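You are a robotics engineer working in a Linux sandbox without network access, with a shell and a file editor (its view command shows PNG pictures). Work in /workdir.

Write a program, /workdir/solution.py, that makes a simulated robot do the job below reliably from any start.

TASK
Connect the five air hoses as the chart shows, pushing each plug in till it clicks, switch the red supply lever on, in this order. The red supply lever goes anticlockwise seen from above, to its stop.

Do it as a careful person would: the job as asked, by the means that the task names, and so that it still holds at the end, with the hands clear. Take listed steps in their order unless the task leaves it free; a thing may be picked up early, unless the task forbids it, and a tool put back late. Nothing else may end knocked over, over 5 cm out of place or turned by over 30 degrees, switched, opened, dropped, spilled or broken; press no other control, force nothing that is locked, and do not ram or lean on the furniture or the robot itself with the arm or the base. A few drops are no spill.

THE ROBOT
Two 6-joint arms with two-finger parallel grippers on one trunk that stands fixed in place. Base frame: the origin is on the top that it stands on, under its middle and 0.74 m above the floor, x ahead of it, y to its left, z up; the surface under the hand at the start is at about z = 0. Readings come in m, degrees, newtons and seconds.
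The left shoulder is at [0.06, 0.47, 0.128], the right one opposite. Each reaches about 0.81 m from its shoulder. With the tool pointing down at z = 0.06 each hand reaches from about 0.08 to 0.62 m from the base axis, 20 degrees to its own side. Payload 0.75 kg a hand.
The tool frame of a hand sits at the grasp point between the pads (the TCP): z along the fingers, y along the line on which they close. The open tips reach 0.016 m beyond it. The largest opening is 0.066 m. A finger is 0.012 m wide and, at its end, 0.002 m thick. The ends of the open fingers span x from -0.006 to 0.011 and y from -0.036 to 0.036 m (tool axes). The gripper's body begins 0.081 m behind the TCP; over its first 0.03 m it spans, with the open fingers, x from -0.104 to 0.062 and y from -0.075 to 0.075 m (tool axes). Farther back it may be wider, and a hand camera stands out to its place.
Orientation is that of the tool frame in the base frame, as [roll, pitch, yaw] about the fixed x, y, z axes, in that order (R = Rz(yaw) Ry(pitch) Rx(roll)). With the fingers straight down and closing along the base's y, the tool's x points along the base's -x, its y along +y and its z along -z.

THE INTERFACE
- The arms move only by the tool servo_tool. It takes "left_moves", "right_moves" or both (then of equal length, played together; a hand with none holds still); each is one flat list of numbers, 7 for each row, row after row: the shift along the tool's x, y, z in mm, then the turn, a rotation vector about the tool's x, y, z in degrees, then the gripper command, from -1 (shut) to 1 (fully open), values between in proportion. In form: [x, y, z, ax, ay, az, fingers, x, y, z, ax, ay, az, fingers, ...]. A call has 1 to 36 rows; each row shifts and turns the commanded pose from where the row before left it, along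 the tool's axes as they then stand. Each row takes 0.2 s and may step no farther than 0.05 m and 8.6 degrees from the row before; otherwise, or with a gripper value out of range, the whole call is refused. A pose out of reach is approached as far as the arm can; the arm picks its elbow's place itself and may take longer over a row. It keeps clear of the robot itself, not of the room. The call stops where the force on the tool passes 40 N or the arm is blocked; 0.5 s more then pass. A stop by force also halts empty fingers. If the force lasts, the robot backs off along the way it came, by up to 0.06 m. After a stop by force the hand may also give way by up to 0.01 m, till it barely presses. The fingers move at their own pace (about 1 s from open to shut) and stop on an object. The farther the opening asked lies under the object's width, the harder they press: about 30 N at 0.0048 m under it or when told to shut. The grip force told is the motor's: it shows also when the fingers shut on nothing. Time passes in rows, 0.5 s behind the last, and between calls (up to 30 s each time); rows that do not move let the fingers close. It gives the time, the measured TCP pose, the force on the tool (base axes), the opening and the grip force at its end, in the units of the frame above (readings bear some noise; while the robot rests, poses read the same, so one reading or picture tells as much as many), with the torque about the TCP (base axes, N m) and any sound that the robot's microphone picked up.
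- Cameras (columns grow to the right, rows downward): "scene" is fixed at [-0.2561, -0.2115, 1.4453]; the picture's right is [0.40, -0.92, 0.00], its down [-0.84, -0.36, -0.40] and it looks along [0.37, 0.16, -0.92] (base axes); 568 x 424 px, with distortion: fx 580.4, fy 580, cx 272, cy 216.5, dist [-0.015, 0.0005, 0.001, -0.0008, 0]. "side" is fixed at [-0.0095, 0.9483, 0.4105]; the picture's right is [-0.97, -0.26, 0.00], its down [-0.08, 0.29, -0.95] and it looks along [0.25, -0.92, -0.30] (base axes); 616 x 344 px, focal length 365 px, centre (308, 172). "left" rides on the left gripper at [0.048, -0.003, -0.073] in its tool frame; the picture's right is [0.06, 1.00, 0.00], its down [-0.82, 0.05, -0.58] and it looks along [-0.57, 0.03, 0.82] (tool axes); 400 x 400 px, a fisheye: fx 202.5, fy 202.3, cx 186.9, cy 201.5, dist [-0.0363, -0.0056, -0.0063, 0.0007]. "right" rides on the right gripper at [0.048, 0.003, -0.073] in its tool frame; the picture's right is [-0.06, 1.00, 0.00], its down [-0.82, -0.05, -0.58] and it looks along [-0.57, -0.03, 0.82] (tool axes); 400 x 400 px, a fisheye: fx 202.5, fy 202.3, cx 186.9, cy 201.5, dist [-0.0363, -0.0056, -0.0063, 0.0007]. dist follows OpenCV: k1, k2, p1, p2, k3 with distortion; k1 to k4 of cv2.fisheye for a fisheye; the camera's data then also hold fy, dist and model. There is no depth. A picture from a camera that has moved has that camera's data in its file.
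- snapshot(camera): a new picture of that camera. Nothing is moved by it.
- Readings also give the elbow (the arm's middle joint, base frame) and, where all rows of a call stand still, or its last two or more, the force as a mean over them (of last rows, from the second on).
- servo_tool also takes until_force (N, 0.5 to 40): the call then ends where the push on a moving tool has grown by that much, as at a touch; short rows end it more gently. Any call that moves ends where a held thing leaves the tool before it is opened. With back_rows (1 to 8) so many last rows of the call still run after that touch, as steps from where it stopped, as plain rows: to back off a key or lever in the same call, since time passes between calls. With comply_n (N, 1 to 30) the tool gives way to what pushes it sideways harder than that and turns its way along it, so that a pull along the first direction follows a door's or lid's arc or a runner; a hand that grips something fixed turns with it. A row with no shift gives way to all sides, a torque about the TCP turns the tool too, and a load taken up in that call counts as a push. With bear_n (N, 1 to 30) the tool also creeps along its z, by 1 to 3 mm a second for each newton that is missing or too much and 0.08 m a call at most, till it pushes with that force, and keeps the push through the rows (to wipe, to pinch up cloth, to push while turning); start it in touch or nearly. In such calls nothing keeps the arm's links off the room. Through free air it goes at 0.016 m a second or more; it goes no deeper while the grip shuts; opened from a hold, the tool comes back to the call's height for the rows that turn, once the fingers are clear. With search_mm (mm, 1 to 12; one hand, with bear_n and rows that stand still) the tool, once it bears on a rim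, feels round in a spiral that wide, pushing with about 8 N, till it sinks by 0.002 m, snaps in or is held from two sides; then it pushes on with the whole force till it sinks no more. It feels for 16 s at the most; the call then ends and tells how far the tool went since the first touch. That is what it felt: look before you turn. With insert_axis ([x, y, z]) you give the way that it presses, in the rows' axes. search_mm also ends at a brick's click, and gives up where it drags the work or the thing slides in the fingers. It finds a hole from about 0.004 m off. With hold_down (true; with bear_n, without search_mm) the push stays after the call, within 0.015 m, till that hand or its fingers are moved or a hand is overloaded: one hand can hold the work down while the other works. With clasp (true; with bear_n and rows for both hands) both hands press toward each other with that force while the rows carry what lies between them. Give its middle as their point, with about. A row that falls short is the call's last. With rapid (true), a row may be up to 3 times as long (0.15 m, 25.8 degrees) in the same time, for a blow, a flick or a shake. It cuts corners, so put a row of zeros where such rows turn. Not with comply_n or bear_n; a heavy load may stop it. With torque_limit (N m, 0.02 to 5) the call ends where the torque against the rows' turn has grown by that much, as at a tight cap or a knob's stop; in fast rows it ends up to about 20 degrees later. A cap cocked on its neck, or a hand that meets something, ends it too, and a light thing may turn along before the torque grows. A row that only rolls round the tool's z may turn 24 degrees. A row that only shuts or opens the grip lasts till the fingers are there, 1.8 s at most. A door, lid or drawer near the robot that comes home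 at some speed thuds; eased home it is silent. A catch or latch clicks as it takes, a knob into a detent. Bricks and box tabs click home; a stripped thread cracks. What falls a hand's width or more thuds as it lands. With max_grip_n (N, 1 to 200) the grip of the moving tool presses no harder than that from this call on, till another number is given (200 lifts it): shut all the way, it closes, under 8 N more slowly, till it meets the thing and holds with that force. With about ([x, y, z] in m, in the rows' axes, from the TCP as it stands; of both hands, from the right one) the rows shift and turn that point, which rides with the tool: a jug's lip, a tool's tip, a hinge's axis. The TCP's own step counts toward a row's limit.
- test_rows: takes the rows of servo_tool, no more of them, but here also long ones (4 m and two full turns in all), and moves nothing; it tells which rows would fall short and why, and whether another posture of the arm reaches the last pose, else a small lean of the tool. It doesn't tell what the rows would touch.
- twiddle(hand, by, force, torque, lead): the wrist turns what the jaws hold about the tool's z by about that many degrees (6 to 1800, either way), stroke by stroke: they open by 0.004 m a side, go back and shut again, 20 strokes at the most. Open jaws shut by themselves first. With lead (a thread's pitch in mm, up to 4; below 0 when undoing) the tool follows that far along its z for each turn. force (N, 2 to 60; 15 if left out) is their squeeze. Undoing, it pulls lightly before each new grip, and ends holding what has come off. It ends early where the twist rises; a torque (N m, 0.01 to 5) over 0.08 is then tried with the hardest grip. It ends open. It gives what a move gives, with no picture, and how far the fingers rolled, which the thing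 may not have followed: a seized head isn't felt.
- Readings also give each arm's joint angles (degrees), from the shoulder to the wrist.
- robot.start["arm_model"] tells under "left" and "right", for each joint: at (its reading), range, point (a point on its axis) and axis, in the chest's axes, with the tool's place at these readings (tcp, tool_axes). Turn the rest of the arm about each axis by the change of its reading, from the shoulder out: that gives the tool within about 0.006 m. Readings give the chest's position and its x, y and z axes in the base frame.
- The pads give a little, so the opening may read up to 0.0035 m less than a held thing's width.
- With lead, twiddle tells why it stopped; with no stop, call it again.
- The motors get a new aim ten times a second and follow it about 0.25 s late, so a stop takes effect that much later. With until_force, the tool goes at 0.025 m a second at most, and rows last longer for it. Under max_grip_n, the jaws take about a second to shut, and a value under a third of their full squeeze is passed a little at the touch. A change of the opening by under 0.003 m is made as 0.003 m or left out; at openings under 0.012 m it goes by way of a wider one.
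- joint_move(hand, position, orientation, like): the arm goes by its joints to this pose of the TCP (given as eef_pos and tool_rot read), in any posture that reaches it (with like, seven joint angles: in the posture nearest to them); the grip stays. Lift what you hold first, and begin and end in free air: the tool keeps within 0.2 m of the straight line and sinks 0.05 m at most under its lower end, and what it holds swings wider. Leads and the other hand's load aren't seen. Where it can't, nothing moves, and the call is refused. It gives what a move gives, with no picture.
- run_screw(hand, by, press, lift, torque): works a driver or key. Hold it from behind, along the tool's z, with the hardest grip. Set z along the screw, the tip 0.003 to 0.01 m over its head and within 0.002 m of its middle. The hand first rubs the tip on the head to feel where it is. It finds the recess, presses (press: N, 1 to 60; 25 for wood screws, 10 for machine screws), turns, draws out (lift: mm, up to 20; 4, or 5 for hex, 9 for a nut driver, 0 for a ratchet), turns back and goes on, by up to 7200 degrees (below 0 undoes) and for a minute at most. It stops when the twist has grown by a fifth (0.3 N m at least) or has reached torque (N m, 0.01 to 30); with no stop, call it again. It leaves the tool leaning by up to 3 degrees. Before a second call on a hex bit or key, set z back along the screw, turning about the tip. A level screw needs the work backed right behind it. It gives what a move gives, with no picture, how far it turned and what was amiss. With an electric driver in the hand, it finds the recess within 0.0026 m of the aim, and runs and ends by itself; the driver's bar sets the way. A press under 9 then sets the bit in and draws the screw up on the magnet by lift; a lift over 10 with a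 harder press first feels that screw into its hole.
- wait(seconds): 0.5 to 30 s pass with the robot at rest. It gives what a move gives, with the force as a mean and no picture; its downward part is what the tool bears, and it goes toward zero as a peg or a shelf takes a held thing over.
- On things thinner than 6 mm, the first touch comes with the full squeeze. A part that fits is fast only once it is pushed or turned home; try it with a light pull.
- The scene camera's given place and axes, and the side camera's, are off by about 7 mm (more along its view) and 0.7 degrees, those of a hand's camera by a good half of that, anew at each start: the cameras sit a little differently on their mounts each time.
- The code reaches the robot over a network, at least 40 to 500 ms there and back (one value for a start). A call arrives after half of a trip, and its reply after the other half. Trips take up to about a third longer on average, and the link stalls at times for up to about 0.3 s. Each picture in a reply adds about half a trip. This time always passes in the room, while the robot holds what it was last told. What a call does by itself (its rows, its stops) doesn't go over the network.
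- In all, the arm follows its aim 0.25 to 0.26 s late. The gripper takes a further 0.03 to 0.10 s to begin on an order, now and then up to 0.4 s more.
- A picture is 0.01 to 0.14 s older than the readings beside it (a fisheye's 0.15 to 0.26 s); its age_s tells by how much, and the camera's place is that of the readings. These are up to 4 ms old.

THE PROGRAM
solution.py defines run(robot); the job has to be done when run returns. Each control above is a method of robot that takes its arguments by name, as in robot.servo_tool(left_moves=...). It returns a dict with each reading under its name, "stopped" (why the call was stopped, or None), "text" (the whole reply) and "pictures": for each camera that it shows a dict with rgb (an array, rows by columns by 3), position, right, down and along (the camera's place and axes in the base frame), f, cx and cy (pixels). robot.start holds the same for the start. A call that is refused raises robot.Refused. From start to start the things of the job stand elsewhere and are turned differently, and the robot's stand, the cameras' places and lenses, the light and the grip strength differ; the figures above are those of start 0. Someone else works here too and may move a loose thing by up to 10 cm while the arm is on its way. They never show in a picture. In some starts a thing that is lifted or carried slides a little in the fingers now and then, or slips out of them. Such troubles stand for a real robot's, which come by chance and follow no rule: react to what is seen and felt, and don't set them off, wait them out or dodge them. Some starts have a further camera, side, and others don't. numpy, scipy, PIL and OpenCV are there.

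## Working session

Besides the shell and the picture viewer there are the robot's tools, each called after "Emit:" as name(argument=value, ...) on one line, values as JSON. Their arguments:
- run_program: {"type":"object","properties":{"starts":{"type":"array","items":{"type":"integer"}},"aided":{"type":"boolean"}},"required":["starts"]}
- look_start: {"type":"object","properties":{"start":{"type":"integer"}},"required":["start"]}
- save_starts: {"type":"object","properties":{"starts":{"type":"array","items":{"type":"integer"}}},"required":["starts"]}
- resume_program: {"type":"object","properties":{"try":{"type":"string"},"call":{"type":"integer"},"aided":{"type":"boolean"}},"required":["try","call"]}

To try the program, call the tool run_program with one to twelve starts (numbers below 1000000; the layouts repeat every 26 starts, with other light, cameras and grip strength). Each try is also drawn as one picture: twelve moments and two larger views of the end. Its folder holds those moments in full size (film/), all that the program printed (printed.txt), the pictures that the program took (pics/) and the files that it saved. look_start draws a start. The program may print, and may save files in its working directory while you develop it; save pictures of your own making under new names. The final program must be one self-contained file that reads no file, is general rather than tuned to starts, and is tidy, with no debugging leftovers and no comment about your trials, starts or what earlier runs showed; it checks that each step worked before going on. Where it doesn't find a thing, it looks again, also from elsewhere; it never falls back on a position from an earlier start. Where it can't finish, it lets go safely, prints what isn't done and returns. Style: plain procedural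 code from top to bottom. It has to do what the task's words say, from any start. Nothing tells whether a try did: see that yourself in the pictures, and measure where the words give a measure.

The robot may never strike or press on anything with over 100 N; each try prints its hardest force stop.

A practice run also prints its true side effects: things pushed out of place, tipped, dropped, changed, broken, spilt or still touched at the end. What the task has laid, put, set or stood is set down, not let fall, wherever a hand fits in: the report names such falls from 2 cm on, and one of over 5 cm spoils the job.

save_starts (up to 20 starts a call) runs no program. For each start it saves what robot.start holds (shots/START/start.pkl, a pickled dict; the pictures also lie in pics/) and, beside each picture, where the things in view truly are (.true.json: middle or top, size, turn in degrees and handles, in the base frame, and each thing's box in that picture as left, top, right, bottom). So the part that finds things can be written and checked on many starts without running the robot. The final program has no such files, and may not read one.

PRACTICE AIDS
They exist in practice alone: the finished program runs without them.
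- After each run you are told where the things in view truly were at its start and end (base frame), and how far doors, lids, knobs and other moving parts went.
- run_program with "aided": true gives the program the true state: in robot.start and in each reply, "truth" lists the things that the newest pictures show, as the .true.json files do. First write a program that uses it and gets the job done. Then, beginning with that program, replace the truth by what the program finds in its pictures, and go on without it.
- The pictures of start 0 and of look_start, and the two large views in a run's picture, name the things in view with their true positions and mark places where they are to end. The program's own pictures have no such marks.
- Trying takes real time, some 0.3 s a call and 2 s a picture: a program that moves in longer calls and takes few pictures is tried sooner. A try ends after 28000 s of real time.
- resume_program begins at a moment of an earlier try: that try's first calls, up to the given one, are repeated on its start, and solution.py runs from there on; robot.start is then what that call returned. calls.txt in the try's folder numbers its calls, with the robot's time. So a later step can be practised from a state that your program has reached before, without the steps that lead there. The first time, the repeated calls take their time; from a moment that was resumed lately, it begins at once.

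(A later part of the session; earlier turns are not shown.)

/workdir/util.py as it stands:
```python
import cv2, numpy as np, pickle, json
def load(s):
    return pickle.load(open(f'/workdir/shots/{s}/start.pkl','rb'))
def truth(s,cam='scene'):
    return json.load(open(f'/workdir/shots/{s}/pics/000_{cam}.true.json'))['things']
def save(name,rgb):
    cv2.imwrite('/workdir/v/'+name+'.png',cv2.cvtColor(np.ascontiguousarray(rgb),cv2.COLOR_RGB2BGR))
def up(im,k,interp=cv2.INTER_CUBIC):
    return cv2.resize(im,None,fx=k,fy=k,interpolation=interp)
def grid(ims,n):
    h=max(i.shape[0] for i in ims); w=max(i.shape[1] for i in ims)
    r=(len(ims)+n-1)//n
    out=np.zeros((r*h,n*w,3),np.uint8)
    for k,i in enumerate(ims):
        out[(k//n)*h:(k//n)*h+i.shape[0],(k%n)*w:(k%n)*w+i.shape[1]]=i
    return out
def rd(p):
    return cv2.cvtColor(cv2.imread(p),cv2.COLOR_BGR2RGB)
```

View /workdir/v/a.png

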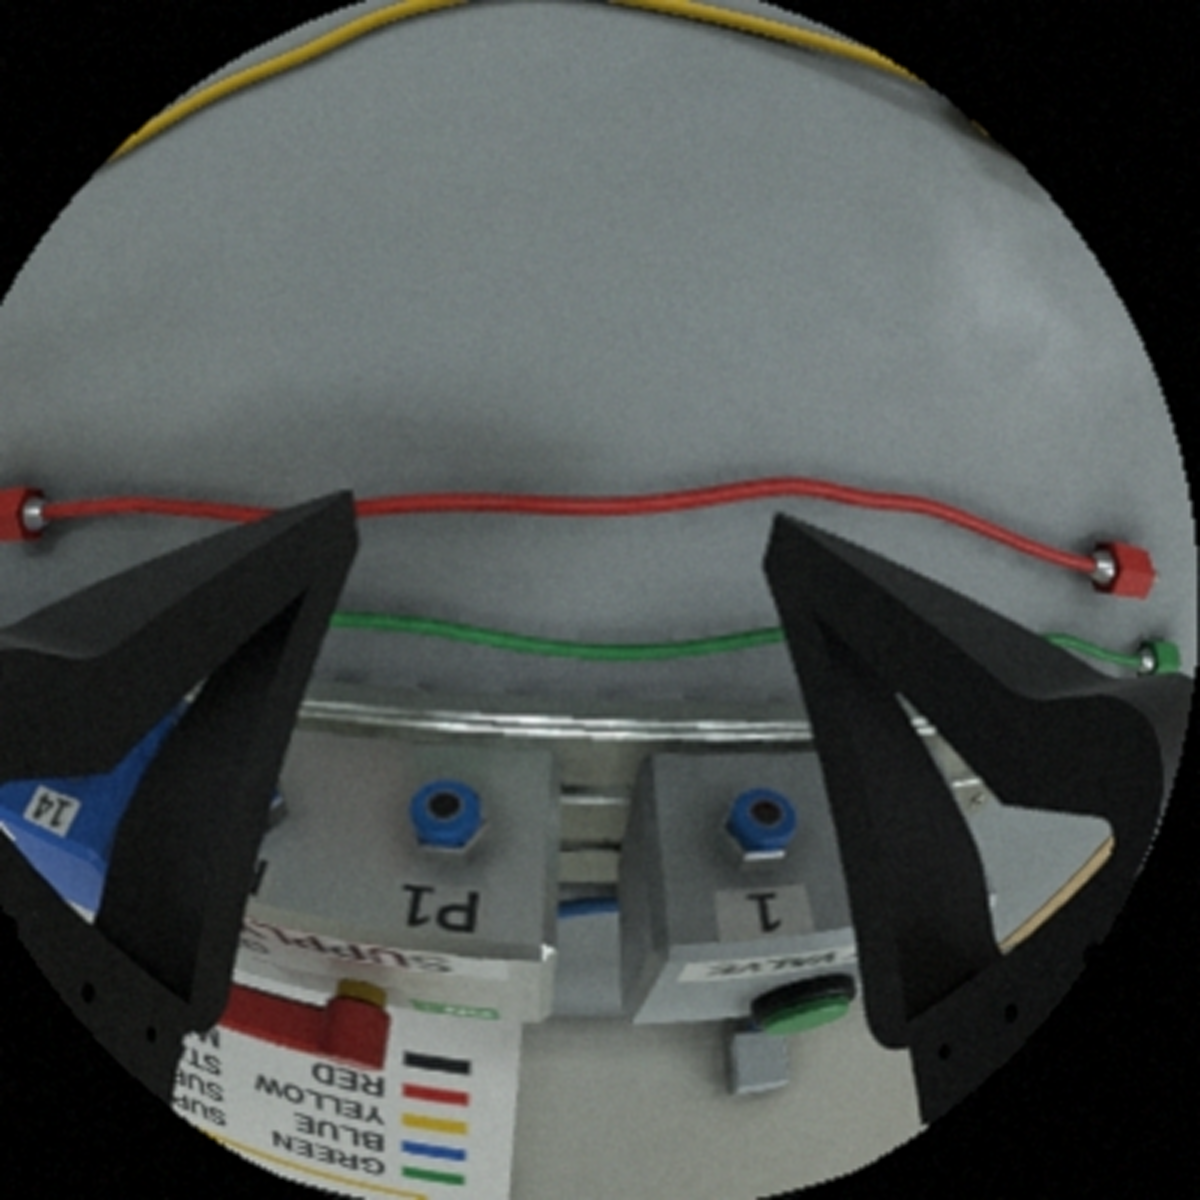

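```bash
cd /workdir; cat > lib0.py <<'E'
import numpy as np, time, pickle, cv2
from scipy.spatial.transform import Rotation as Rot
def pose(r,h):
    return np.array(r[h+'_eef_pos']), Rot.from_euler('xyz',r[h+'_tool_rot'],degrees=True).as_matrix()
def down(yaw=0,pitch=0):
    return Rot.from_euler('z',yaw,degrees=True).as_matrix()@Rot.from_euler('y',-pitch,degrees=True).as_matrix()@np.diag([-1.,1,-1])
def rows(p0,R0,p1,R1,g,step=0.03,turn=7):
    rv=Rot.from_matrix(R0.T@R1).as_rotvec()
    n=max(1,int(np.ceil(max(np.linalg.norm(p1-p0)/step,np.degrees(np.linalg.norm(rv))/turn))))
    out=[];R=R0
    for i in range(n):
        out+=list(R.T@(p1-p0)/n*1000)+list(np.degrees(rv)/n)+[g]
        R=R@Rot.from_rotvec(rv/n).as_matrix()
    return [float(x) for x in out]
S={}
LOG=[]
def init(robot):
    S['robot']=robot; S['r']=robot.start
    for h in ('left','right'):
        S[h]=dict(zip('pR',pose(robot.start,h)),g=1)
def show(h,tag):
    r=S['r']
    print(tag,r['time'],r[h+'_eef_pos'],r[h+'_tool_rot'],r[h+'_ft_force'],r[h+'_gripper_width'],r.get('stopped'),[ (k,v) for k,v in r.items() if 'sound' in k])
def servo(h,rw,tag='',**k):
    S['r']=S['robot'].servo_tool(**{h+'_moves':[float(x) for x in rw]},**k)
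    LOG.append(('servo',h,tag,S[h]['p'].copy(),S[h]['R'].copy(),{a:b for a,b in S['r'].items() if a!='truth'}))
    if tag: show(h,tag)
    return S['r']
def go(h,p,R=None,g=None,tag='',extra=[],step=0.03,**k):
    a=S[h]; p=np.array(p,float)
    R=a['R'] if R is None else R
    a['g']=a['g'] if g is None else g
    rw=rows(a['p'],a['R'],p,R,a['g'],step)+extra
    a['p'],a['R']=p,R
    return servo(h,rw,tag,**k)
def snap(c,tag=''):
    r=S['robot'].snapshot(camera=c)
    LOG.append(('snap',c,tag,r['pictures'][c],r.get('truth'),{a:b for a,b in S['r'].items() if a not in('truth','pictures')}))
    return r
def dump(): pickle.dump(LOG,open('log.pkl','wb'))
E
cat > exp.py <<'E'
def dither(g,amps,d,w=(0,0,0)):
    out=[];prev=0
    for i,a in enumerate(list(amps)+[0]):
        a=a*(-1)**i
        out+=list((a-prev)*np.array(d))+list((a-prev)*np.array(w))+[g]; prev=a
    return out+[0,0,0,0,0,0,g]
def run(robot):
    init(robot)
    h='left'
    for y in (0.33,0.25,0.17,0.09,0.02):
        go(h,[0.30,y,0.06],down(),extra=[0,0,0,0,0,0,1],tag='sv'); snap(h,'rail')
    go(h,[0.30,0.12,0.16],down(),extra=[0,0,0,0,0,0,1],tag='sv'); snap(h,'rail')
    go(h,[0.30,0.22,0.16],down(),extra=[0,0,0,0,0,0,1],tag='sv'); snap(h,'rail')
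    go(h,[0.30,0.3,0.16],down())
    h='right'
    go(h,[0.3,-0.35,0.2],down())
    for y in (-0.3,-0.22,-0.14,-0.06,-0.0):
        go(h,[0.30,y,0.06],down(),extra=[0,0,0,0,0,0,1],tag='sv'); snap(h,'rail')
    go(h,[0.30,-0.1,0.16],down(),extra=[0,0,0,0,0,0,1],tag='sv'); snap(h,'rail')
    go(h,[0.30,-0.4,0.2],down())
    snap('scene','clear')
    h='left'
    go(h,[0.33,0.2,0.06],down())
    rng=np.random.default_rng(0)
    for name,dd in (('none',[0,0,0,0,0,0,1]),('A',dither(1,[6,5,4,3,2,1],(0.2,0.8,0.6))),('B',dither(1,[8,7,6,5,4,3.3,2.6,2,1.4,0.7],(0.2,0.8,0.6),(0.1,0.1,0.1)))):
        for i in range(7):
            p=np.array([0.33,0.2,0.06])+rng.uniform(-0.003,0.003,3)
            r=go(h,p,extra=dd)
            q,R=pose(r,h)
            print(name,np.round((q-p)*1000,1),r[h+'_tool_rot'],r[h+'_ft_force'])
    dump()
E
cat lib0.py exp.py > solution.py
```

```text
(no output)
```

Emit:
run_program(starts=[1], aided=true)

```text
start 1: the program ran to its end; ended at 81 s after 52 calls; force stops 0; side effects: none; picture: runs/004_start1/film.png
truly, at the start (base frame, m): green air hose middle [0.351, 0.288, 0.003]; green hose plug middle [0.354, 0.471, 0.008], turned 94.0 degrees; green hose plug middle [0.347, 0.105, 0.008], turned 37.0 degrees; blue air hose middle [0.082, -0.136, 0.003]; blue hose plug middle [0.098, 0.047, 0.008], turned 62.0 degrees; blue hose plug middle [0.066, -0.318, 0.008], turned 32.0 degrees; yellow air hose middle [0.212, 0.14, 0.003]; yellow hose plug middle [0.205, 0.323, 0.008], turned 49.0 degrees; yellow hose plug middle [0.219, -0.043, 0.008], turned 62.0 degrees; red air hose middle [0.315, 0.219, 0.003]; red hose plug middle [0.316, 0.402, 0.008], turned 59.0 degrees; red hose plug middle [0.314, 0.036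, 0.008], turned 44.0 degrees; black air hose middle [0.228, -0.188, 0.003]; black hose plug middle [0.167, -0.015, 0.008], turned 114.0 degrees; black hose plug middle [0.289, -0.36, 0.008], turned 57.0 degrees; red supply lever middle [0.419, 0.155, 0.09], turned to 0.0 degrees (shut 0.0, open 90.0)
truly, at the end (base frame, m): green air hose middle [0.351, 0.288, 0.003]; green hose plug middle [0.354, 0.471, 0.008], turned 94.0 degrees; green hose plug middle [0.347, 0.105, 0.008], turned 37.0 degrees; blue air hose middle [0.082, -0.136, 0.003]; blue hose plug middle [0.098, 0.047, 0.008], turned 62.0 degrees; blue hose plug middle [0.066, -0.318, 0.008], turned 32.0 degrees; yellow air hose middle [0.212, 0.14, 0.003]; yellow hose plug middle [0.205, 0.323, 0.008], turned 49.0 degrees; yellow hose plug middle [0.219, -0.043, 0.008], turned 62.0 degrees; red air hose middle [0.315, 0.219, 0.003]; red hose plug middle [0.316, 0.402, 0.008], turned 59.0 degrees; red hose plug middle [0.314, 0.036, 0.008], turned 44.0 degrees; black air hose middle [0.228, -0.188, 0.003]; black hose plug middle [0.167, -0.015, 0.008], turned 114.0 degrees; black hose plug middle [0.289, -0.36, 0.008], turned 57.0 degrees; red supply lever middle [0.419, 0.155, 0.09], turned to 0.0 degrees (shut 0.0, open 90.0)
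truly, parts that move: red supply lever turns from 0 (shut) to 90 (open) degrees: 0 at the start, 0 to 0 on the way, 0 at the end
sv 2.9 [0.301, 0.3279, 0.0619] [-179.5, 0.3, 179.8] [0.8, -0.9, 3.5] 0.066 None []
sv 4.6 [0.2989, 0.2518, 0.061] [-179.6, 0.0, -180.0] [-4.1, 5.0, -1.0] 0.066 None []
sv 6.3 [0.2999, 0.1709, 0.0607] [-179.7, 0.0, 180.0] [-3.7, 5.4, -0.1] 0.066 None []
sv 8.1 [0.3002, 0.092, 0.061] [-179.8, 0.0, 180.0] [-3.6, 6.7, -0.8] 0.066 None []
sv 9.9 [0.2995, 0.0207, 0.0604] [-180.0, 0.0, -180.0] [-5.8, 10.6, -0.9] 0.066 None []
sv 12.0 [0.2997, 0.1176, 0.1524] [179.5, -0.3, -179.9] [5.5, -8.5, -0.8] 0.066 None []
sv 13.9 [0.2999, 0.2195, 0.157] [179.6, -0.4, 179.9] [5.8, -7.1, 0.4] 0.066 None []
sv 19.2 [0.3013, -0.3025, 0.0618] [-179.7, 0.3, -179.9] [0.5, -0.1, 4.2] 0.066 None []
sv 21.0 [0.3016, -0.2241, 0.0576] [-179.5, 0.1, -179.9] [-5.4, -4.7, -0.4] 0.066 None []
sv 22.8 [0.3019, -0.1426, 0.057] [-179.3, 0.1, -179.8] [-4.1, -6.1, -0.2] 0.066 None []
sv 24.5 [0.3022, -0.0621, 0.0579] [-179.3, 0.1, -179.8] [-4.9, -9.0, -0.2] 0.066 None []
sv 26.0 [0.3011, -0.0018, 0.0564] [-179.2, 0.1, -179.7] [-5.8, -11.8, -0.9] 0.066 None []
sv 28.2 [0.301, -0.098, 0.1493] [-178.7, -0.3, -179.9] [6.4, 10.1, 0.0] 0.066 None []
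none [-1.3  2.1  1.5] [-180.0, -0.2, -179.9] [-4.2, 5.8, 0.1]
none [ 1.9 -1.2 -3.8] [-180.0, -0.3, -179.9] [5.1, -4.4, -2.0]
none [-1.5 -0.8 -1.5] [-180.0, -0.3, 180.0] [-1.2, 0.8, -1.1]
none [-1.8 -1.5  2. ] [-179.8, -0.1, 179.9] [-2.7, 0.0, 1.0]
none [-1.4  1.2  0.1] [-179.8, 0.0, -179.9] [-3.7, 5.4, -1.0]
none [-0.5 -0.5 -2.9] [179.8, -0.5, -180.0] [4.3, -4.7, 0.1]
none [-0.7  1.4 -0.2] [-180.0, -0.3, 180.0] [-0.4, 1.1, 1.3]
A [-0.7  0.6 -3.3] [179.7, -0.5, -179.9] [1.9, -1.1, -2.8]
A [-0.6  0.1 -0.9] [-180.0, -0.3, -180.0] [-1.1, 1.3, -0.1]
A [-0.4 -0.4  1.1] [-179.9, -0.1, -180.0] [0.5, -1.0, -0.4]
A [ 0.8 -0.1  2.6] [-179.6, 0.1, -179.9] [0.4, 0.5, 2.2]
A [-0.3  0.3  0.4] [-179.9, -0.1, -180.0] [-2.0, 1.9, 1.1]
A [-0.7 -0.  -4.1] [179.8, -0.5, -179.9] [2.7, -0.9, -2.7]
A [-0.6  0.4 -1.4] [180.0, -0.3, 180.0] [1.2, -1.0, -1.0]
B [-0.3  0.2  1.4] [180.0, 0.1, 180.0] [0.3, -1.8, 1.6]
B [-0.6  1.   1.3] [179.9, -0.1, -179.9] [-2.3, 2.9, 0.5]
B [-1.3  1.3 -2.7] [179.7, -0.5, 179.8] [4.5, -4.2, -1.6]
B [-0.6  0.7  1.2] [180.0, 0.0, -179.8] [-1.6, 0.4, -1.0]
B [-1.5  0.7  3.5] [-179.9, 0.0, -179.8] [-2.5, 2.4, -0.6]
B [-2.1  1.   4.7] [-179.9, 0.0, -179.9] [-2.3, 2.5, -0.2]
B [-2.   1.3  2.7] [179.9, -0.2, 179.9] [1.0, -0.8, -1.9]
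```

```bash
cd /workdir; python3 -c "
from util import *
L=pickle.load(open('runs/004_start1/log.pkl','rb'))
P=[l[3]['rgb'][::-1,::-1] for l in L if l[0]=='snap' and l[2]=='rail']
save('a',grid([p[0:300] for p in P[:12]],4))
"
```

```text
(no output)
```

View /workdir/v/a.png

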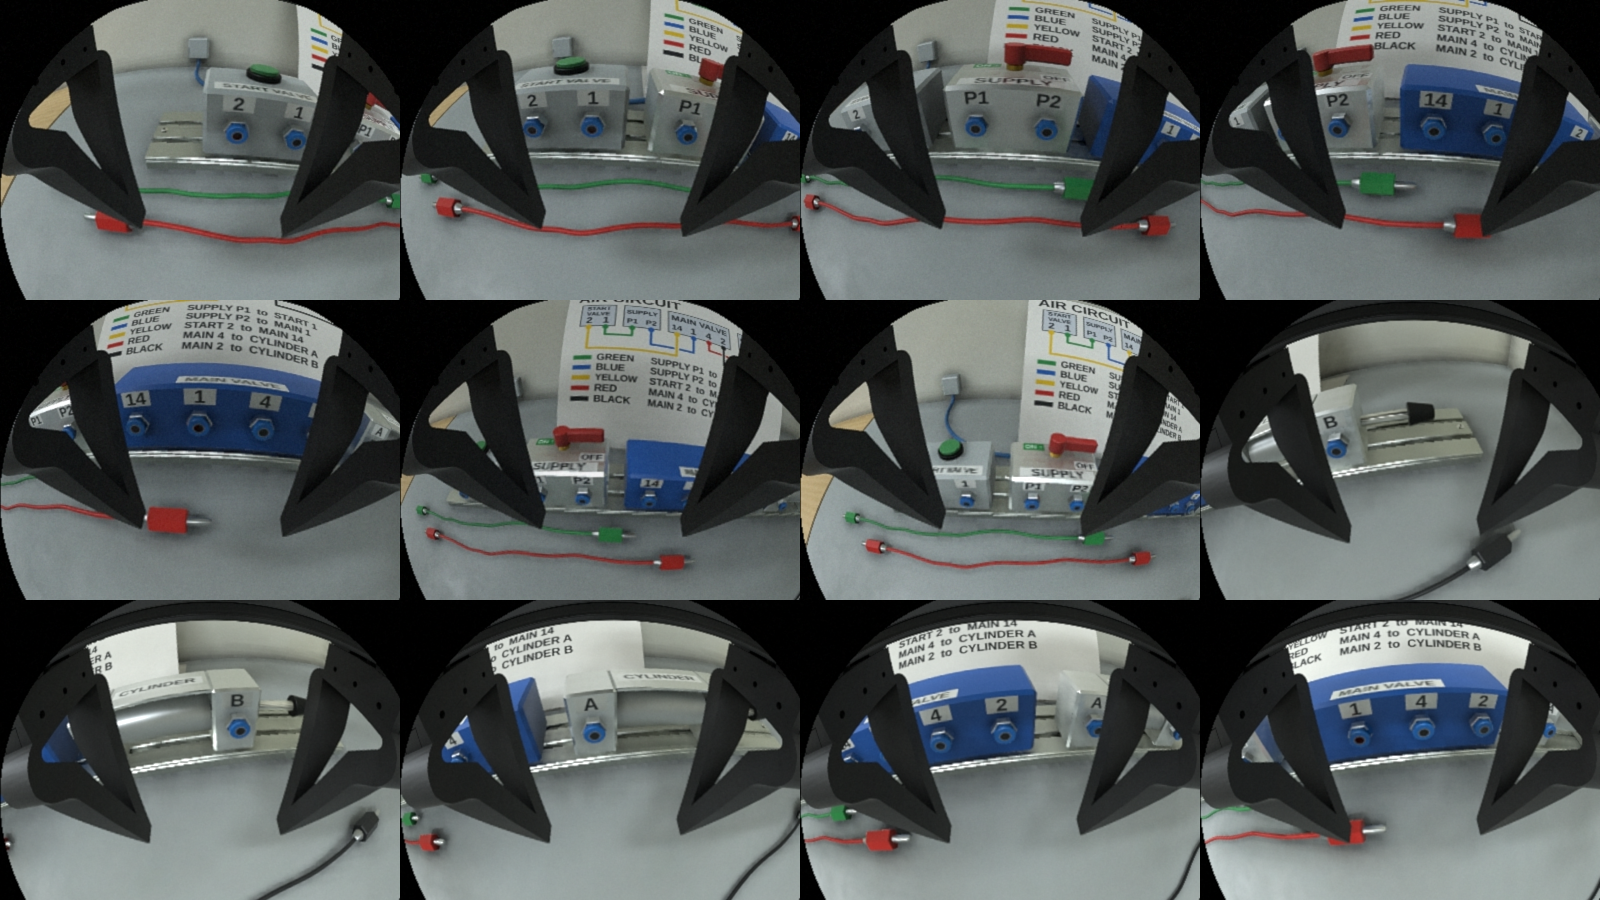

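```bash
cd /workdir; python3 -c "
from util import *
ims=[]
for s in range(0,8):
    for h in ('left','right'):
        p=load(s)['pictures'][h]
        print(s,h,p['f'],p['fy'],p['cx'],p['cy'],p['dist'],p['rgb'].shape)
        im=(255*(p['rgb']/255.)**0.6).astype(np.uint8)
        ims.append(im[130:].copy())
save('a',grid(ims,4))
"
```

```text
0 left 202.5 202.3 186.9 201.5 [-0.0363 -0.0056 -0.0063  0.0007] (400, 400, 3)
0 right 202.5 202.3 186.9 201.5 [-0.0363 -0.0056 -0.0063  0.0007] (400, 400, 3)
1 left 202.5 202.3 186.9 201.5 [-0.0363 -0.0056 -0.0063  0.0007] (400, 400, 3)
1 right 202.5 202.3 186.9 201.5 [-0.0363 -0.0056 -0.0063  0.0007] (400, 400, 3)
2 left 202.5 202.3 186.9 201.5 [-0.0363 -0.0056 -0.0063  0.0007] (400, 400, 3)
2 right 202.5 202.3 186.9 201.5 [-0.0363 -0.0056 -0.0063  0.0007] (400, 400, 3)
3 left 202.5 202.3 186.9 201.5 [-0.0363 -0.0056 -0.0063  0.0007] (400, 400, 3)
3 right 202.5 202.3 186.9 201.5 [-0.0363 -0.0056 -0.0063  0.0007] (400, 400, 3)
4 left 202.5 202.3 186.9 201.5 [-0.0363 -0.0056 -0.0063  0.0007] (400, 400, 3)
4 right 202.5 202.3 186.9 201.5 [-0.0363 -0.0056 -0.0063  0.0007] (400, 400, 3)
5 left 202.5 202.3 186.9 201.5 [-0.0363 -0.0056 -0.0063  0.0007] (400, 400, 3)
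5 right 202.5 202.3 186.9 201.5 [-0.0363 -0.0056 -0.0063  0.0007] (400, 400, 3)
6 left 202.5 202.3 186.9 201.5 [-0.0363 -0.0056 -0.0063  0.0007] (400, 400, 3)
6 right 202.5 202.3 186.9 201.5 [-0.0363 -0.0056 -0.0063  0.0007] (400, 400, 3)
7 left 202.5 202.3 186.9 201.5 [-0.0363 -0.0056 -0.0063  0.0007] (400, 400, 3)
7 right 202.5 202.3 186.9 201.5 [-0.0363 -0.0056 -0.0063  0.0007] (400, 400, 3)
```

View /workdir/v/a.png

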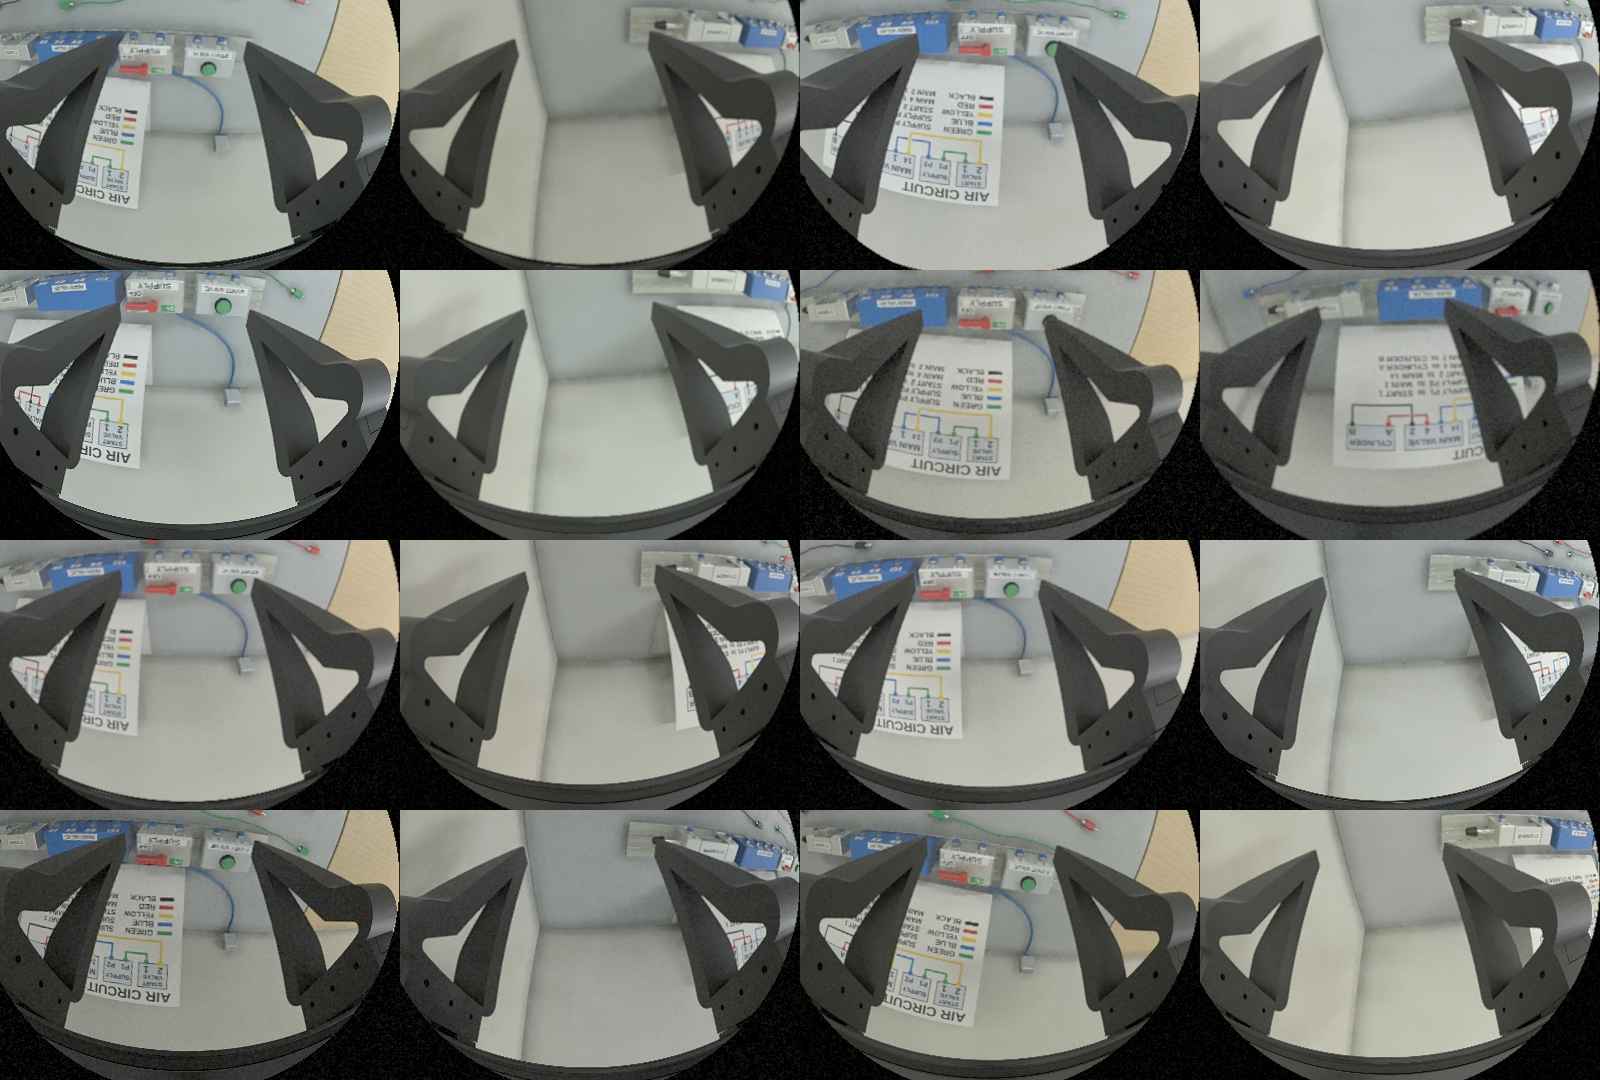

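```bash
cd /workdir; cat > exp.py <<'E'
Z=lambda g:[0,0,0,0,0,0,g]
def G(w): return w/0.033-1
def look_from(p,target):
    # tool pose whose camera looks level-ish at target
    d=np.array(target)-p; yaw=np.degrees(np.arctan2(d[1],d[0]))
    return yaw
def run(robot):
    init(robot)
    h='left'
    # red right plug
    P=np.array([0.314,0.036,0.008])
    go('right',[0.28,-0.3,0.2],down(60))
    go('right',[0.29,-0.20,0.03],down(90,35),extra=Z(1),tag='obs')
    go(h,[0.30,0.10,0.2],down(-90))
    go(h,[P[0],P[1],0.10],down(-90),extra=Z(1),tag='hover'); snap(h,'hover')
    go(h,[P[0],P[1],0.05],down(-90),g=G(0.036),extra=Z(G(0.036))*2,tag='hover'); snap(h,'hover'); snap('right','obs')
    r=go(h,[P[0],P[1],0.0],until_force=8,tag='touch'); print(r['text']); snap(h,'touch'); snap('right','obs')
    p,R=pose(r,h); S[h]['p']=p
    r=servo(h,Z(-1),'shut'); S[h]['g']=-1; print(r['text']); snap(h,'shut'); snap('right','obs')
    r=go(h,p+[0,0,0.05],tag='up',extra=Z(-1)); snap(h,'up'); snap('right','obs')
    go(h,[0.30,0.07,0.05],down(0),extra=Z(-1),tag='pre'); snap(h,'pre'); snap('right','obs')
    go(h,[0.33,0.07,0.048],down(0),extra=Z(-1),tag='pre'); snap(h,'pre'); snap('right','obs')
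    snap('scene'); snap('side')
    dump()
E
cat lib0.py exp.py > solution.py
```

```text
(no output)
```

Emit:
run_program(starts=[1], aided=true)

```text
start 1: the program ran to its end; ended at 25 s after 25 calls; force stops 0; side effects: red hose b is still touched; picture: runs/005_start1/film.png
truly, at the start (base frame, m): green air hose middle [0.351, 0.288, 0.003]; green hose plug middle [0.354, 0.471, 0.008], turned 94.0 degrees; green hose plug middle [0.347, 0.105, 0.008], turned 37.0 degrees; blue air hose middle [0.082, -0.136, 0.003]; blue hose plug middle [0.098, 0.047, 0.008], turned 62.0 degrees; blue hose plug middle [0.066, -0.318, 0.008], turned 32.0 degrees; yellow air hose middle [0.212, 0.14, 0.003]; yellow hose plug middle [0.205, 0.323, 0.008], turned 49.0 degrees; yellow hose plug middle [0.219, -0.043, 0.008], turned 62.0 degrees; red air hose middle [0.315, 0.219, 0.003]; red hose plug middle [0.316, 0.402, 0.008], turned 59.0 degrees; red hose plug middle [0.314, 0.036, 0.008], turned 44.0 degrees; black air hose middle [0.228, -0.188, 0.003]; black hose plug middle [0.167, -0.015, 0.008], turned 114.0 degrees; black hose plug middle [0.289, -0.36, 0.008], turned 57.0 degrees; red supply lever middle [0.419, 0.155, 0.09], turned to 0.0 degrees (shut 0.0, open 90.0)
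truly, at the end (base frame, m): green air hose middle [0.351, 0.288, 0.003]; green hose plug middle [0.354, 0.471, 0.008], turned 94.0 degrees; green hose plug middle [0.347, 0.105, 0.008], turned 37.0 degrees; blue air hose middle [0.082, -0.136, 0.003]; blue hose plug middle [0.098, 0.047, 0.008], turned 62.0 degrees; blue hose plug middle [0.066, -0.318, 0.008], turned 32.0 degrees; yellow air hose middle [0.212, 0.14, 0.003]; yellow hose plug middle [0.205, 0.323, 0.008], turned 49.0 degrees; yellow hose plug middle [0.219, -0.043, 0.008], turned 62.0 degrees; red air hose middle [0.256, 0.19, 0.015]; red hose plug middle [0.303, 0.358, 0.008], turned 162.0 degrees; red hose plug middle [0.324, 0.065, 0.043], turned -119.0 degrees; black air hose middle [0.228, -0.188, 0.003]; black hose plug middle [0.167, -0.015, 0.008], turned 114.0 degrees; black hose plug middle [0.289, -0.36, 0.008], turned 57.0 degrees; red supply lever middle [0.419, 0.155, 0.09], turned to 0.0 degrees (shut 0.0, open 90.0)
truly, parts that move: red supply lever turns from 0 (shut) to 90 (open) degrees: 0 at the start, 0 to 0 on the way, 0 at the end
6] [-180.0, -0.1, 90.1] [-5.1, 8.4, -0.5] 0.066 None []
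hover 11.5 [0.3148, 0.0373, 0.0549] [179.5, 0.5, 90.2] [0.0, 0.3, 2.8] 0.036 None []
touch 14.8 [0.3143, 0.0376, 0.0157] [179.6, 0.2, 90.1] [-0.9, 1.6, 0.1] 0.036 stopped in row 2 (left hand): the force on the tool changed by as much as was asked; the commanded pose now lies on the row's line, as far along as the tool got []
time: 14.8
left_eef_pos: [0.3143, 0.0376, 0.0157]
left_tool_rot: [179.6, 0.2, 90.1]
left_ft_force: [-0.9, 1.6, 0.1]
left_torque: [-0.2, -0.06, 0.03]
left_gripper_width: 0.036
left_gripper_force: 0.1
left_joint angles: [59.6, 36.2, 0.0, 77.2, -0.3, 66.3, -30.2]
left_elbow: [0.174, 0.276, 0.3349]
right_eef_pos: [0.2912, -0.2019, 0.0311]
right_tool_rot: [-179.8, 34.8, -89.6]
right_ft_force: [-0.8, 0.1, -2.0]
right_torque: [0.01, -0.11, -0.12]
right_gripper_width: 0.066
right_gripper_force: 0.1
right_joint angles: [33.7, 4.4, 0.0, 134.9, 58.0, 34.0, -104.3]
right_elbow: [0.1291, -0.4241, 0.423]
left joints allow a turn about the tool's z of: [140.0, -200.0]
chest position: [-0.0001, 0.0, 0.128]
chest axes: [[1.0, 0.0, 0.0], [0.0, 1.0, 0.0], [0.0, 0.0, 1.0]]
stopped in row 2 (left hand): the force on the tool changed by as much as was asked; the commanded pose now lies on the row's line, as far along as the tool got
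shut 16.6 [0.3137, 0.0388, 0.0161] [179.8, -0.2, 90.2] [-3.3, 5.6, -0.5] 0.017 None []
time: 16.6
left_eef_pos: [0.3137, 0.0388, 0.0161]
left_tool_rot: [179.8, -0.2, 90.2]
left_ft_force: [-3.3, 5.6, -0.5]
left_mean force: [-2.84, 5.59, -0.34]
left_torque: [-0.23, -0.03, 0.04]
left_gripper_width: 0.017
left_gripper_force: 32.1
left_joint angles: [59.6, 36.2, 0.0, 77.1, -0.3, 66.8, -30.1]
left_elbow: [0.174, 0.276, 0.3349]
right_eef_pos: [0.2912, -0.2018, 0.0311]
right_tool_rot: [-179.8, 34.8, -89.6]
right_ft_force: [-0.2, 0.0, -1.6]
right_mean force: [-0.28, 0.09, -1.2]
right_torque: [-0.01, -0.09, -0.12]
right_gripper_width: 0.066
right_gripper_force: 0.2
right_joint angles: [33.7, 4.4, 0.0, 134.9, 58.0, 34.1, -104.3]
right_elbow: [0.1291, -0.4241, 0.423]
left joints allow a turn about the tool's z of: [140.0, -200.0]
chest position: [-0.0001, 0.0, 0.128]
chest axes: [[1.0, 0.0, 0.0], [0.0, 1.0, 0.0], [0.0, 0.0, 1.0]]
up 18.4 [0.3132, 0.0397, 0.0532] [-179.4, -1.6, 90.2] [1.5, -1.7, -7.5] 0.017 None []
pre 22.4 [0.2989, 0.0693, 0.0425] [179.0, -0.5, 179.4] [6.1, -10.9, -3.1] 0.017 None []
pre 24.2 [0.3291, 0.0699, 0.0509] [-179.9, 0.2, 179.9] [-6.3, 8.4, 0.2] 0.017 None []
```

```bash
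cd /workdir; python3 -c "
from util import *
L=pickle.load(open('runs/005_start1/log.pkl','rb'))
P=[(255*(l[3]['rgb'][::-1,::-1]/255.)**0.75).astype(np.uint8) for l in L if l[0]=='snap' and l[1] in ('left','right')]
print(len(P))
c=lambda p:up(p[60:330,80:350],1.9)
save('a',grid([c(P[i]) for i in (1,3,5,7,9,11,4,8,12)],3))
"
```

```text
13
```

View /workdir/v/a.png

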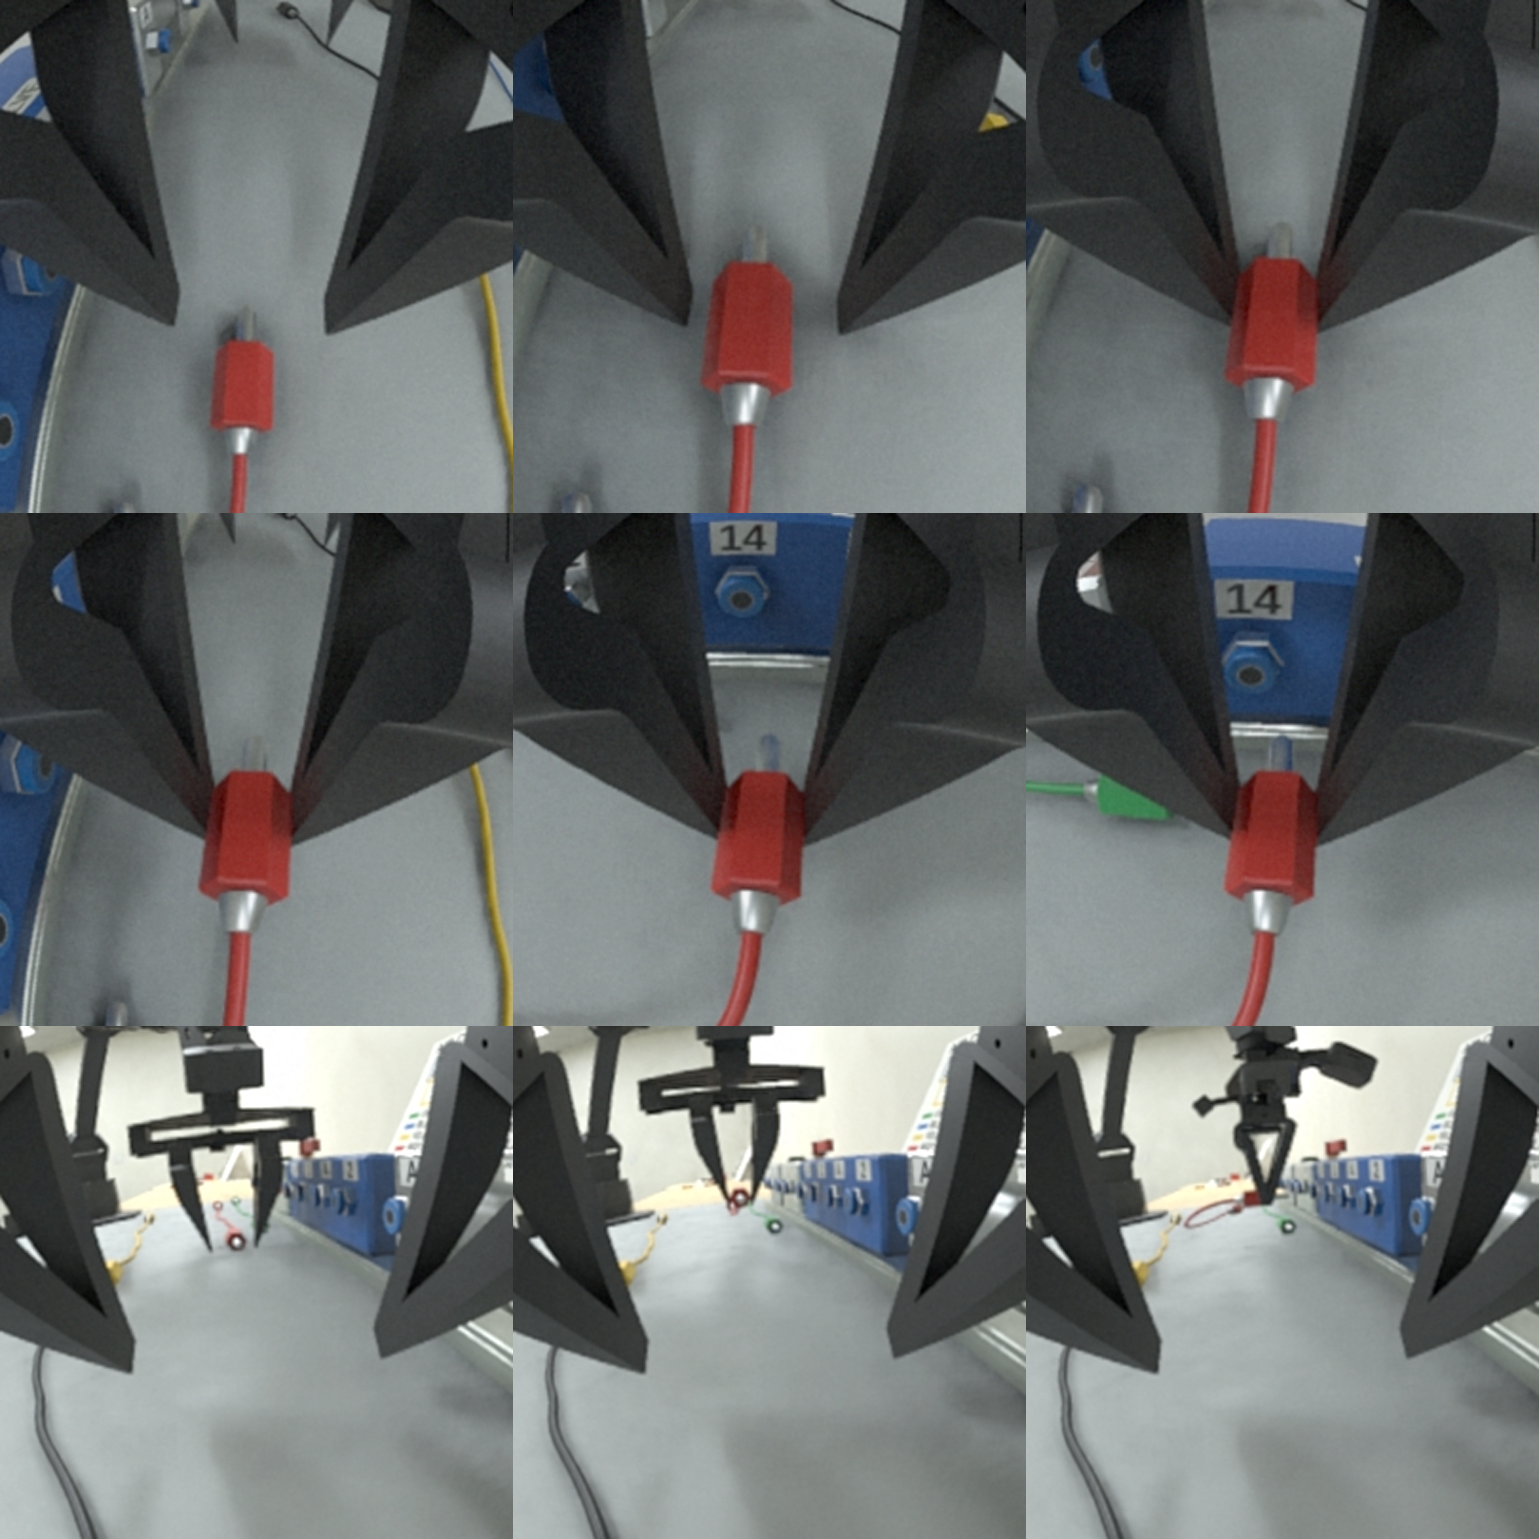

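```bash
cd /workdir; cat > cam.py <<'E'
import numpy as np
def project(cam,P):
    """Pixels of base-frame points."""
    Q=(np.asarray(P,float)-cam['position'])@np.array([cam['right'],cam['down'],cam['along']]).T
    x,y,z=Q[...,0],Q[...,1],Q[...,2]
    k=cam.get('dist',np.zeros(5))
    if cam.get('model')=='fisheye':
        r=np.hypot(x,y)+1e-12; t=np.arctan2(r,z); t2=t*t
        s=t*(1+t2*(k[0]+t2*(k[1]+t2*(k[2]+t2*k[3]))))/r
        a,b=x*s,y*s
    else:
        x,y=x/z,y/z; r2=x*x+y*y; s=1+r2*(k[0]+r2*(k[1]+r2*k[4]))
        a=x*s+2*k[2]*x*y+k[3]*(r2+2*x*x); b=y*s+k[2]*(r2+2*y*y)+2*k[3]*x*y
    return np.stack([cam['f']*a+cam['cx'],cam.get('fy',cam['f'])*b+cam['cy']],-1)
def rays(cam,uv):
    uv=np.asarray(uv,float)
    a=(uv[...,0]-cam['cx'])/cam['f']; b=(uv[...,1]-cam['cy'])/cam.get('fy',cam['f'])
    k=cam.get('dist',np.zeros(5)); d=np.hypot(a,b)+1e-12; t=d.copy()
    if cam.get('model')=='fisheye':
        for _ in range(12):
            t2=t*t; t=d/(1+t2*(k[0]+t2*(k[1]+t2*(k[2]+t2*k[3]))))
        Q=np.stack([a/d*np.sin(t),b/d*np.sin(t),np.cos(t)],-1)
    else:
        for _ in range(6):
            t2=t*t; t=d/(1+t2*(k[0]+t2*(k[1]+t2*k[4])))
        Q=np.stack([a/d*t,b/d*t,np.ones_like(t)],-1); Q/=np.linalg.norm(Q,axis=-1,keepdims=True)
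    return Q@np.array([cam['right'],cam['down'],cam['along']])
E
cat > ba.py <<'E'
from util import *; from cam import *
from scipy.optimize import least_squares
from scipy.spatial.transform import Rotation as Rot
L=pickle.load(open('runs/004_start1/log.pkl','rb'))
S=[l for l in L if l[0]=='snap' and l[2]=='rail']
seeds={0:{0:(237,134),1:(296,141)},1:{0:(533,129),1:(590,127),2:(686,135)},2:{2:(975,128),3:(1046,130)},3:{3:(1339,129),4:(1434,131),5:(1495,136)},
4:{4:(135,429),5:(198,426),6:(263,431)},5:{3:(583,500),4:(650,502)},6:{1:(966,500),2:(1032,501),3:(1077,503)},7:{9:(1337,451)},8:{9:(237,729)},9:{8:(594,734)},10:{6:(939,739),7:(1001,729)},11:{5:(1358,734),6:(1423,730),7:(1483,729)}}
obs=[];ims=[]
for i,d in seeds.items():
    cam=S[i][3]; im=cam['rgb'].astype(np.float32)
    for k,(u,v) in d.items():
        u=399-(u-400*(i%4)); v=399-(v-300*(i//4))
        b=cv2.GaussianBlur(im[...,2],(0,0),1.2)
        w=b[v-3:v+4,u-3:u+4]; j=np.unravel_index(w.argmin(),w.shape); u+=j[1]-3; v+=j[0]-3
        R=7 if i not in(5,6) else 4
        p=im[v-R:v+R+1,u-R:u+R+1,2]; lo=b[v,u]; yy,xx=np.mgrid[-R:R+1,-R:R+1]
        hi=np.median(p[(np.hypot(xx,yy)>R-1.5)&(np.hypot(xx,yy)<R+.5)])
        wt=np.clip((hi-p)/(hi-lo)*1.5-0.35,0,1)*(np.hypot(xx,yy)<R-0.5)
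        c=np.array([u+(wt*xx).sum()/wt.sum(),v+(wt*yy).sum()/wt.sum()])
        obs.append((i,k,c))
        t=up(cam['rgb'][v-15:v+16,u-15:u+16],5); cv2.circle(t,tuple(((c-[u-15,v-15]+.5)*5).astype(int)),2,(255,0,0),-1); ims.append(t[::-1,::-1])
save('a',grid(ims,9))
pickle.dump(obs,open('obs.pkl','wb'))
def camof(i,x):
    c=dict(S[i][3]); o=0 if S[i][1]=='left' else 6
    M=np.array([c['right'],c['down'],c['along']])
    c['position']=c['position']+x[o:o+3]@M
    M=Rot.from_rotvec(x[o+3:o+6]).as_matrix()@M
    c['right'],c['down'],c['along']=M
    return c
def f(x):
    r=[project(camof(i,x[12:]),[x[0],x[2+k],x[1]])-c for i,k,c in obs]
    return np.concatenate(r+[x[12:15]/0.005,x[15:18]/0.03,x[18:21]/0.005,x[21:24]/0.03])
x0=np.r_[0.385,0.04,0.31,0.27,0.2,0.15,0.07,0.02,-0.02,-0.07,-0.14,-0.25,np.zeros(12)]
s=least_squares(f,x0); print(np.round(s.x[:12]*1000,1),np.round(s.x[12:],4),np.sqrt(np.mean(s.fun**2)))
E
python3 ba.py
```

```text
[ 368.5   48.   309.2  264.5  195.2  145.5   75.8   29.2  -16.6  -63.4
 -136.7 -251.5] [ 0.0001 -0.0004  0.004  -0.0012  0.0403 -0.0006 -0.0013  0.0007 -0.0035
  0.0074 -0.0148 -0.0731] 0.6598497839112801
```

View /workdir/v/a.png

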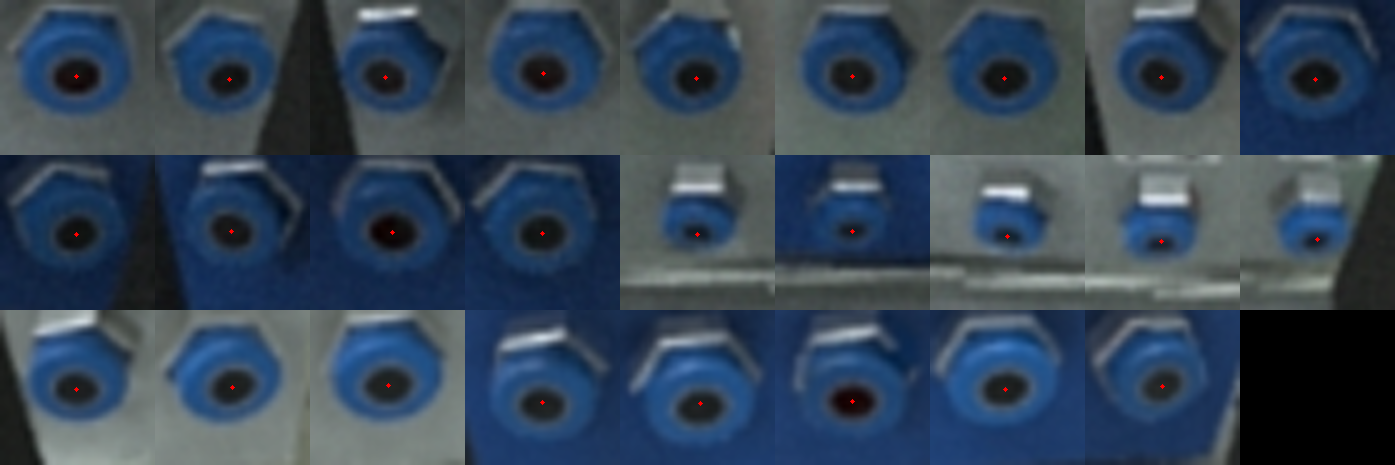

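```bash
cd /workdir; cat > t1.py <<'E'
from util import *; from cam import *
from scipy.spatial.transform import Rotation as Rot
L=pickle.load(open('runs/005_start1/log.pkl','rb'))
S=[l for l in L if l[0]=='snap' and l[1]=='left']
ims=[]
for i in (0,1,2,6):
    c=dict(S[i][3]); r=S[i][5]
    p=np.array(r['left_eef_pos']); R=Rot.from_euler('xyz',r['left_tool_rot'],degrees=True).as_matrix()
    c['position']=c['position']+0.005*c['along']
    print(R.T@(S[i][3]['position']-p), np.round(np.array([c['right'],c['down'],c['along']])@R,4).tolist())
    zt=p[2]-0.008 if i<6 else 0.008
    a,b=np.meshgrid(np.arange(-0.018,0.018,0.0001),np.arange(-0.04,0.045,0.0001))
    P=p+np.stack([b,-a,0*a+zt],-1)@R.T
    uv=project(c,P).astype(np.float32)
    im=cv2.remap(c['rgb'],uv[...,0],uv[...,1],cv2.INTER_CUBIC)
    for k in range(0,850,50): cv2.line(im,(0,k),(20 if k%100==0 else 10,k),(255,255,0),1)
    for k in range(30,360,50): cv2.line(im,(k,0),(k,15),(255,255,0),1)
    ims.append(im)
save('a',grid(ims,4))
E
python3 t1.py
```

```text
[ 0.04793215 -0.00251657 -0.07311645] [[0.0605, 0.9982, 0.003], [-0.816, 0.0511, -0.5757], [-0.5749, 0.0323, 0.8177]]
[ 0.04757305 -0.00269092 -0.07344422] [[0.0602, 0.9981, 0.0028], [-0.8165, 0.0508, -0.5752], [-0.5742, 0.0323, 0.8181]]
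[ 0.04744901 -0.00240379 -0.07348465] [[0.0609, 0.9981, 0.003], [-0.8168, 0.0515, -0.5747], [-0.5737, 0.0326, 0.8184]]
[ 0.04743889 -0.00301147 -0.0734609 ] [[0.059, 0.9983, 0.0006], [-0.8184, 0.0486, -0.5726], [-0.5717, 0.0333, 0.8198]]
```

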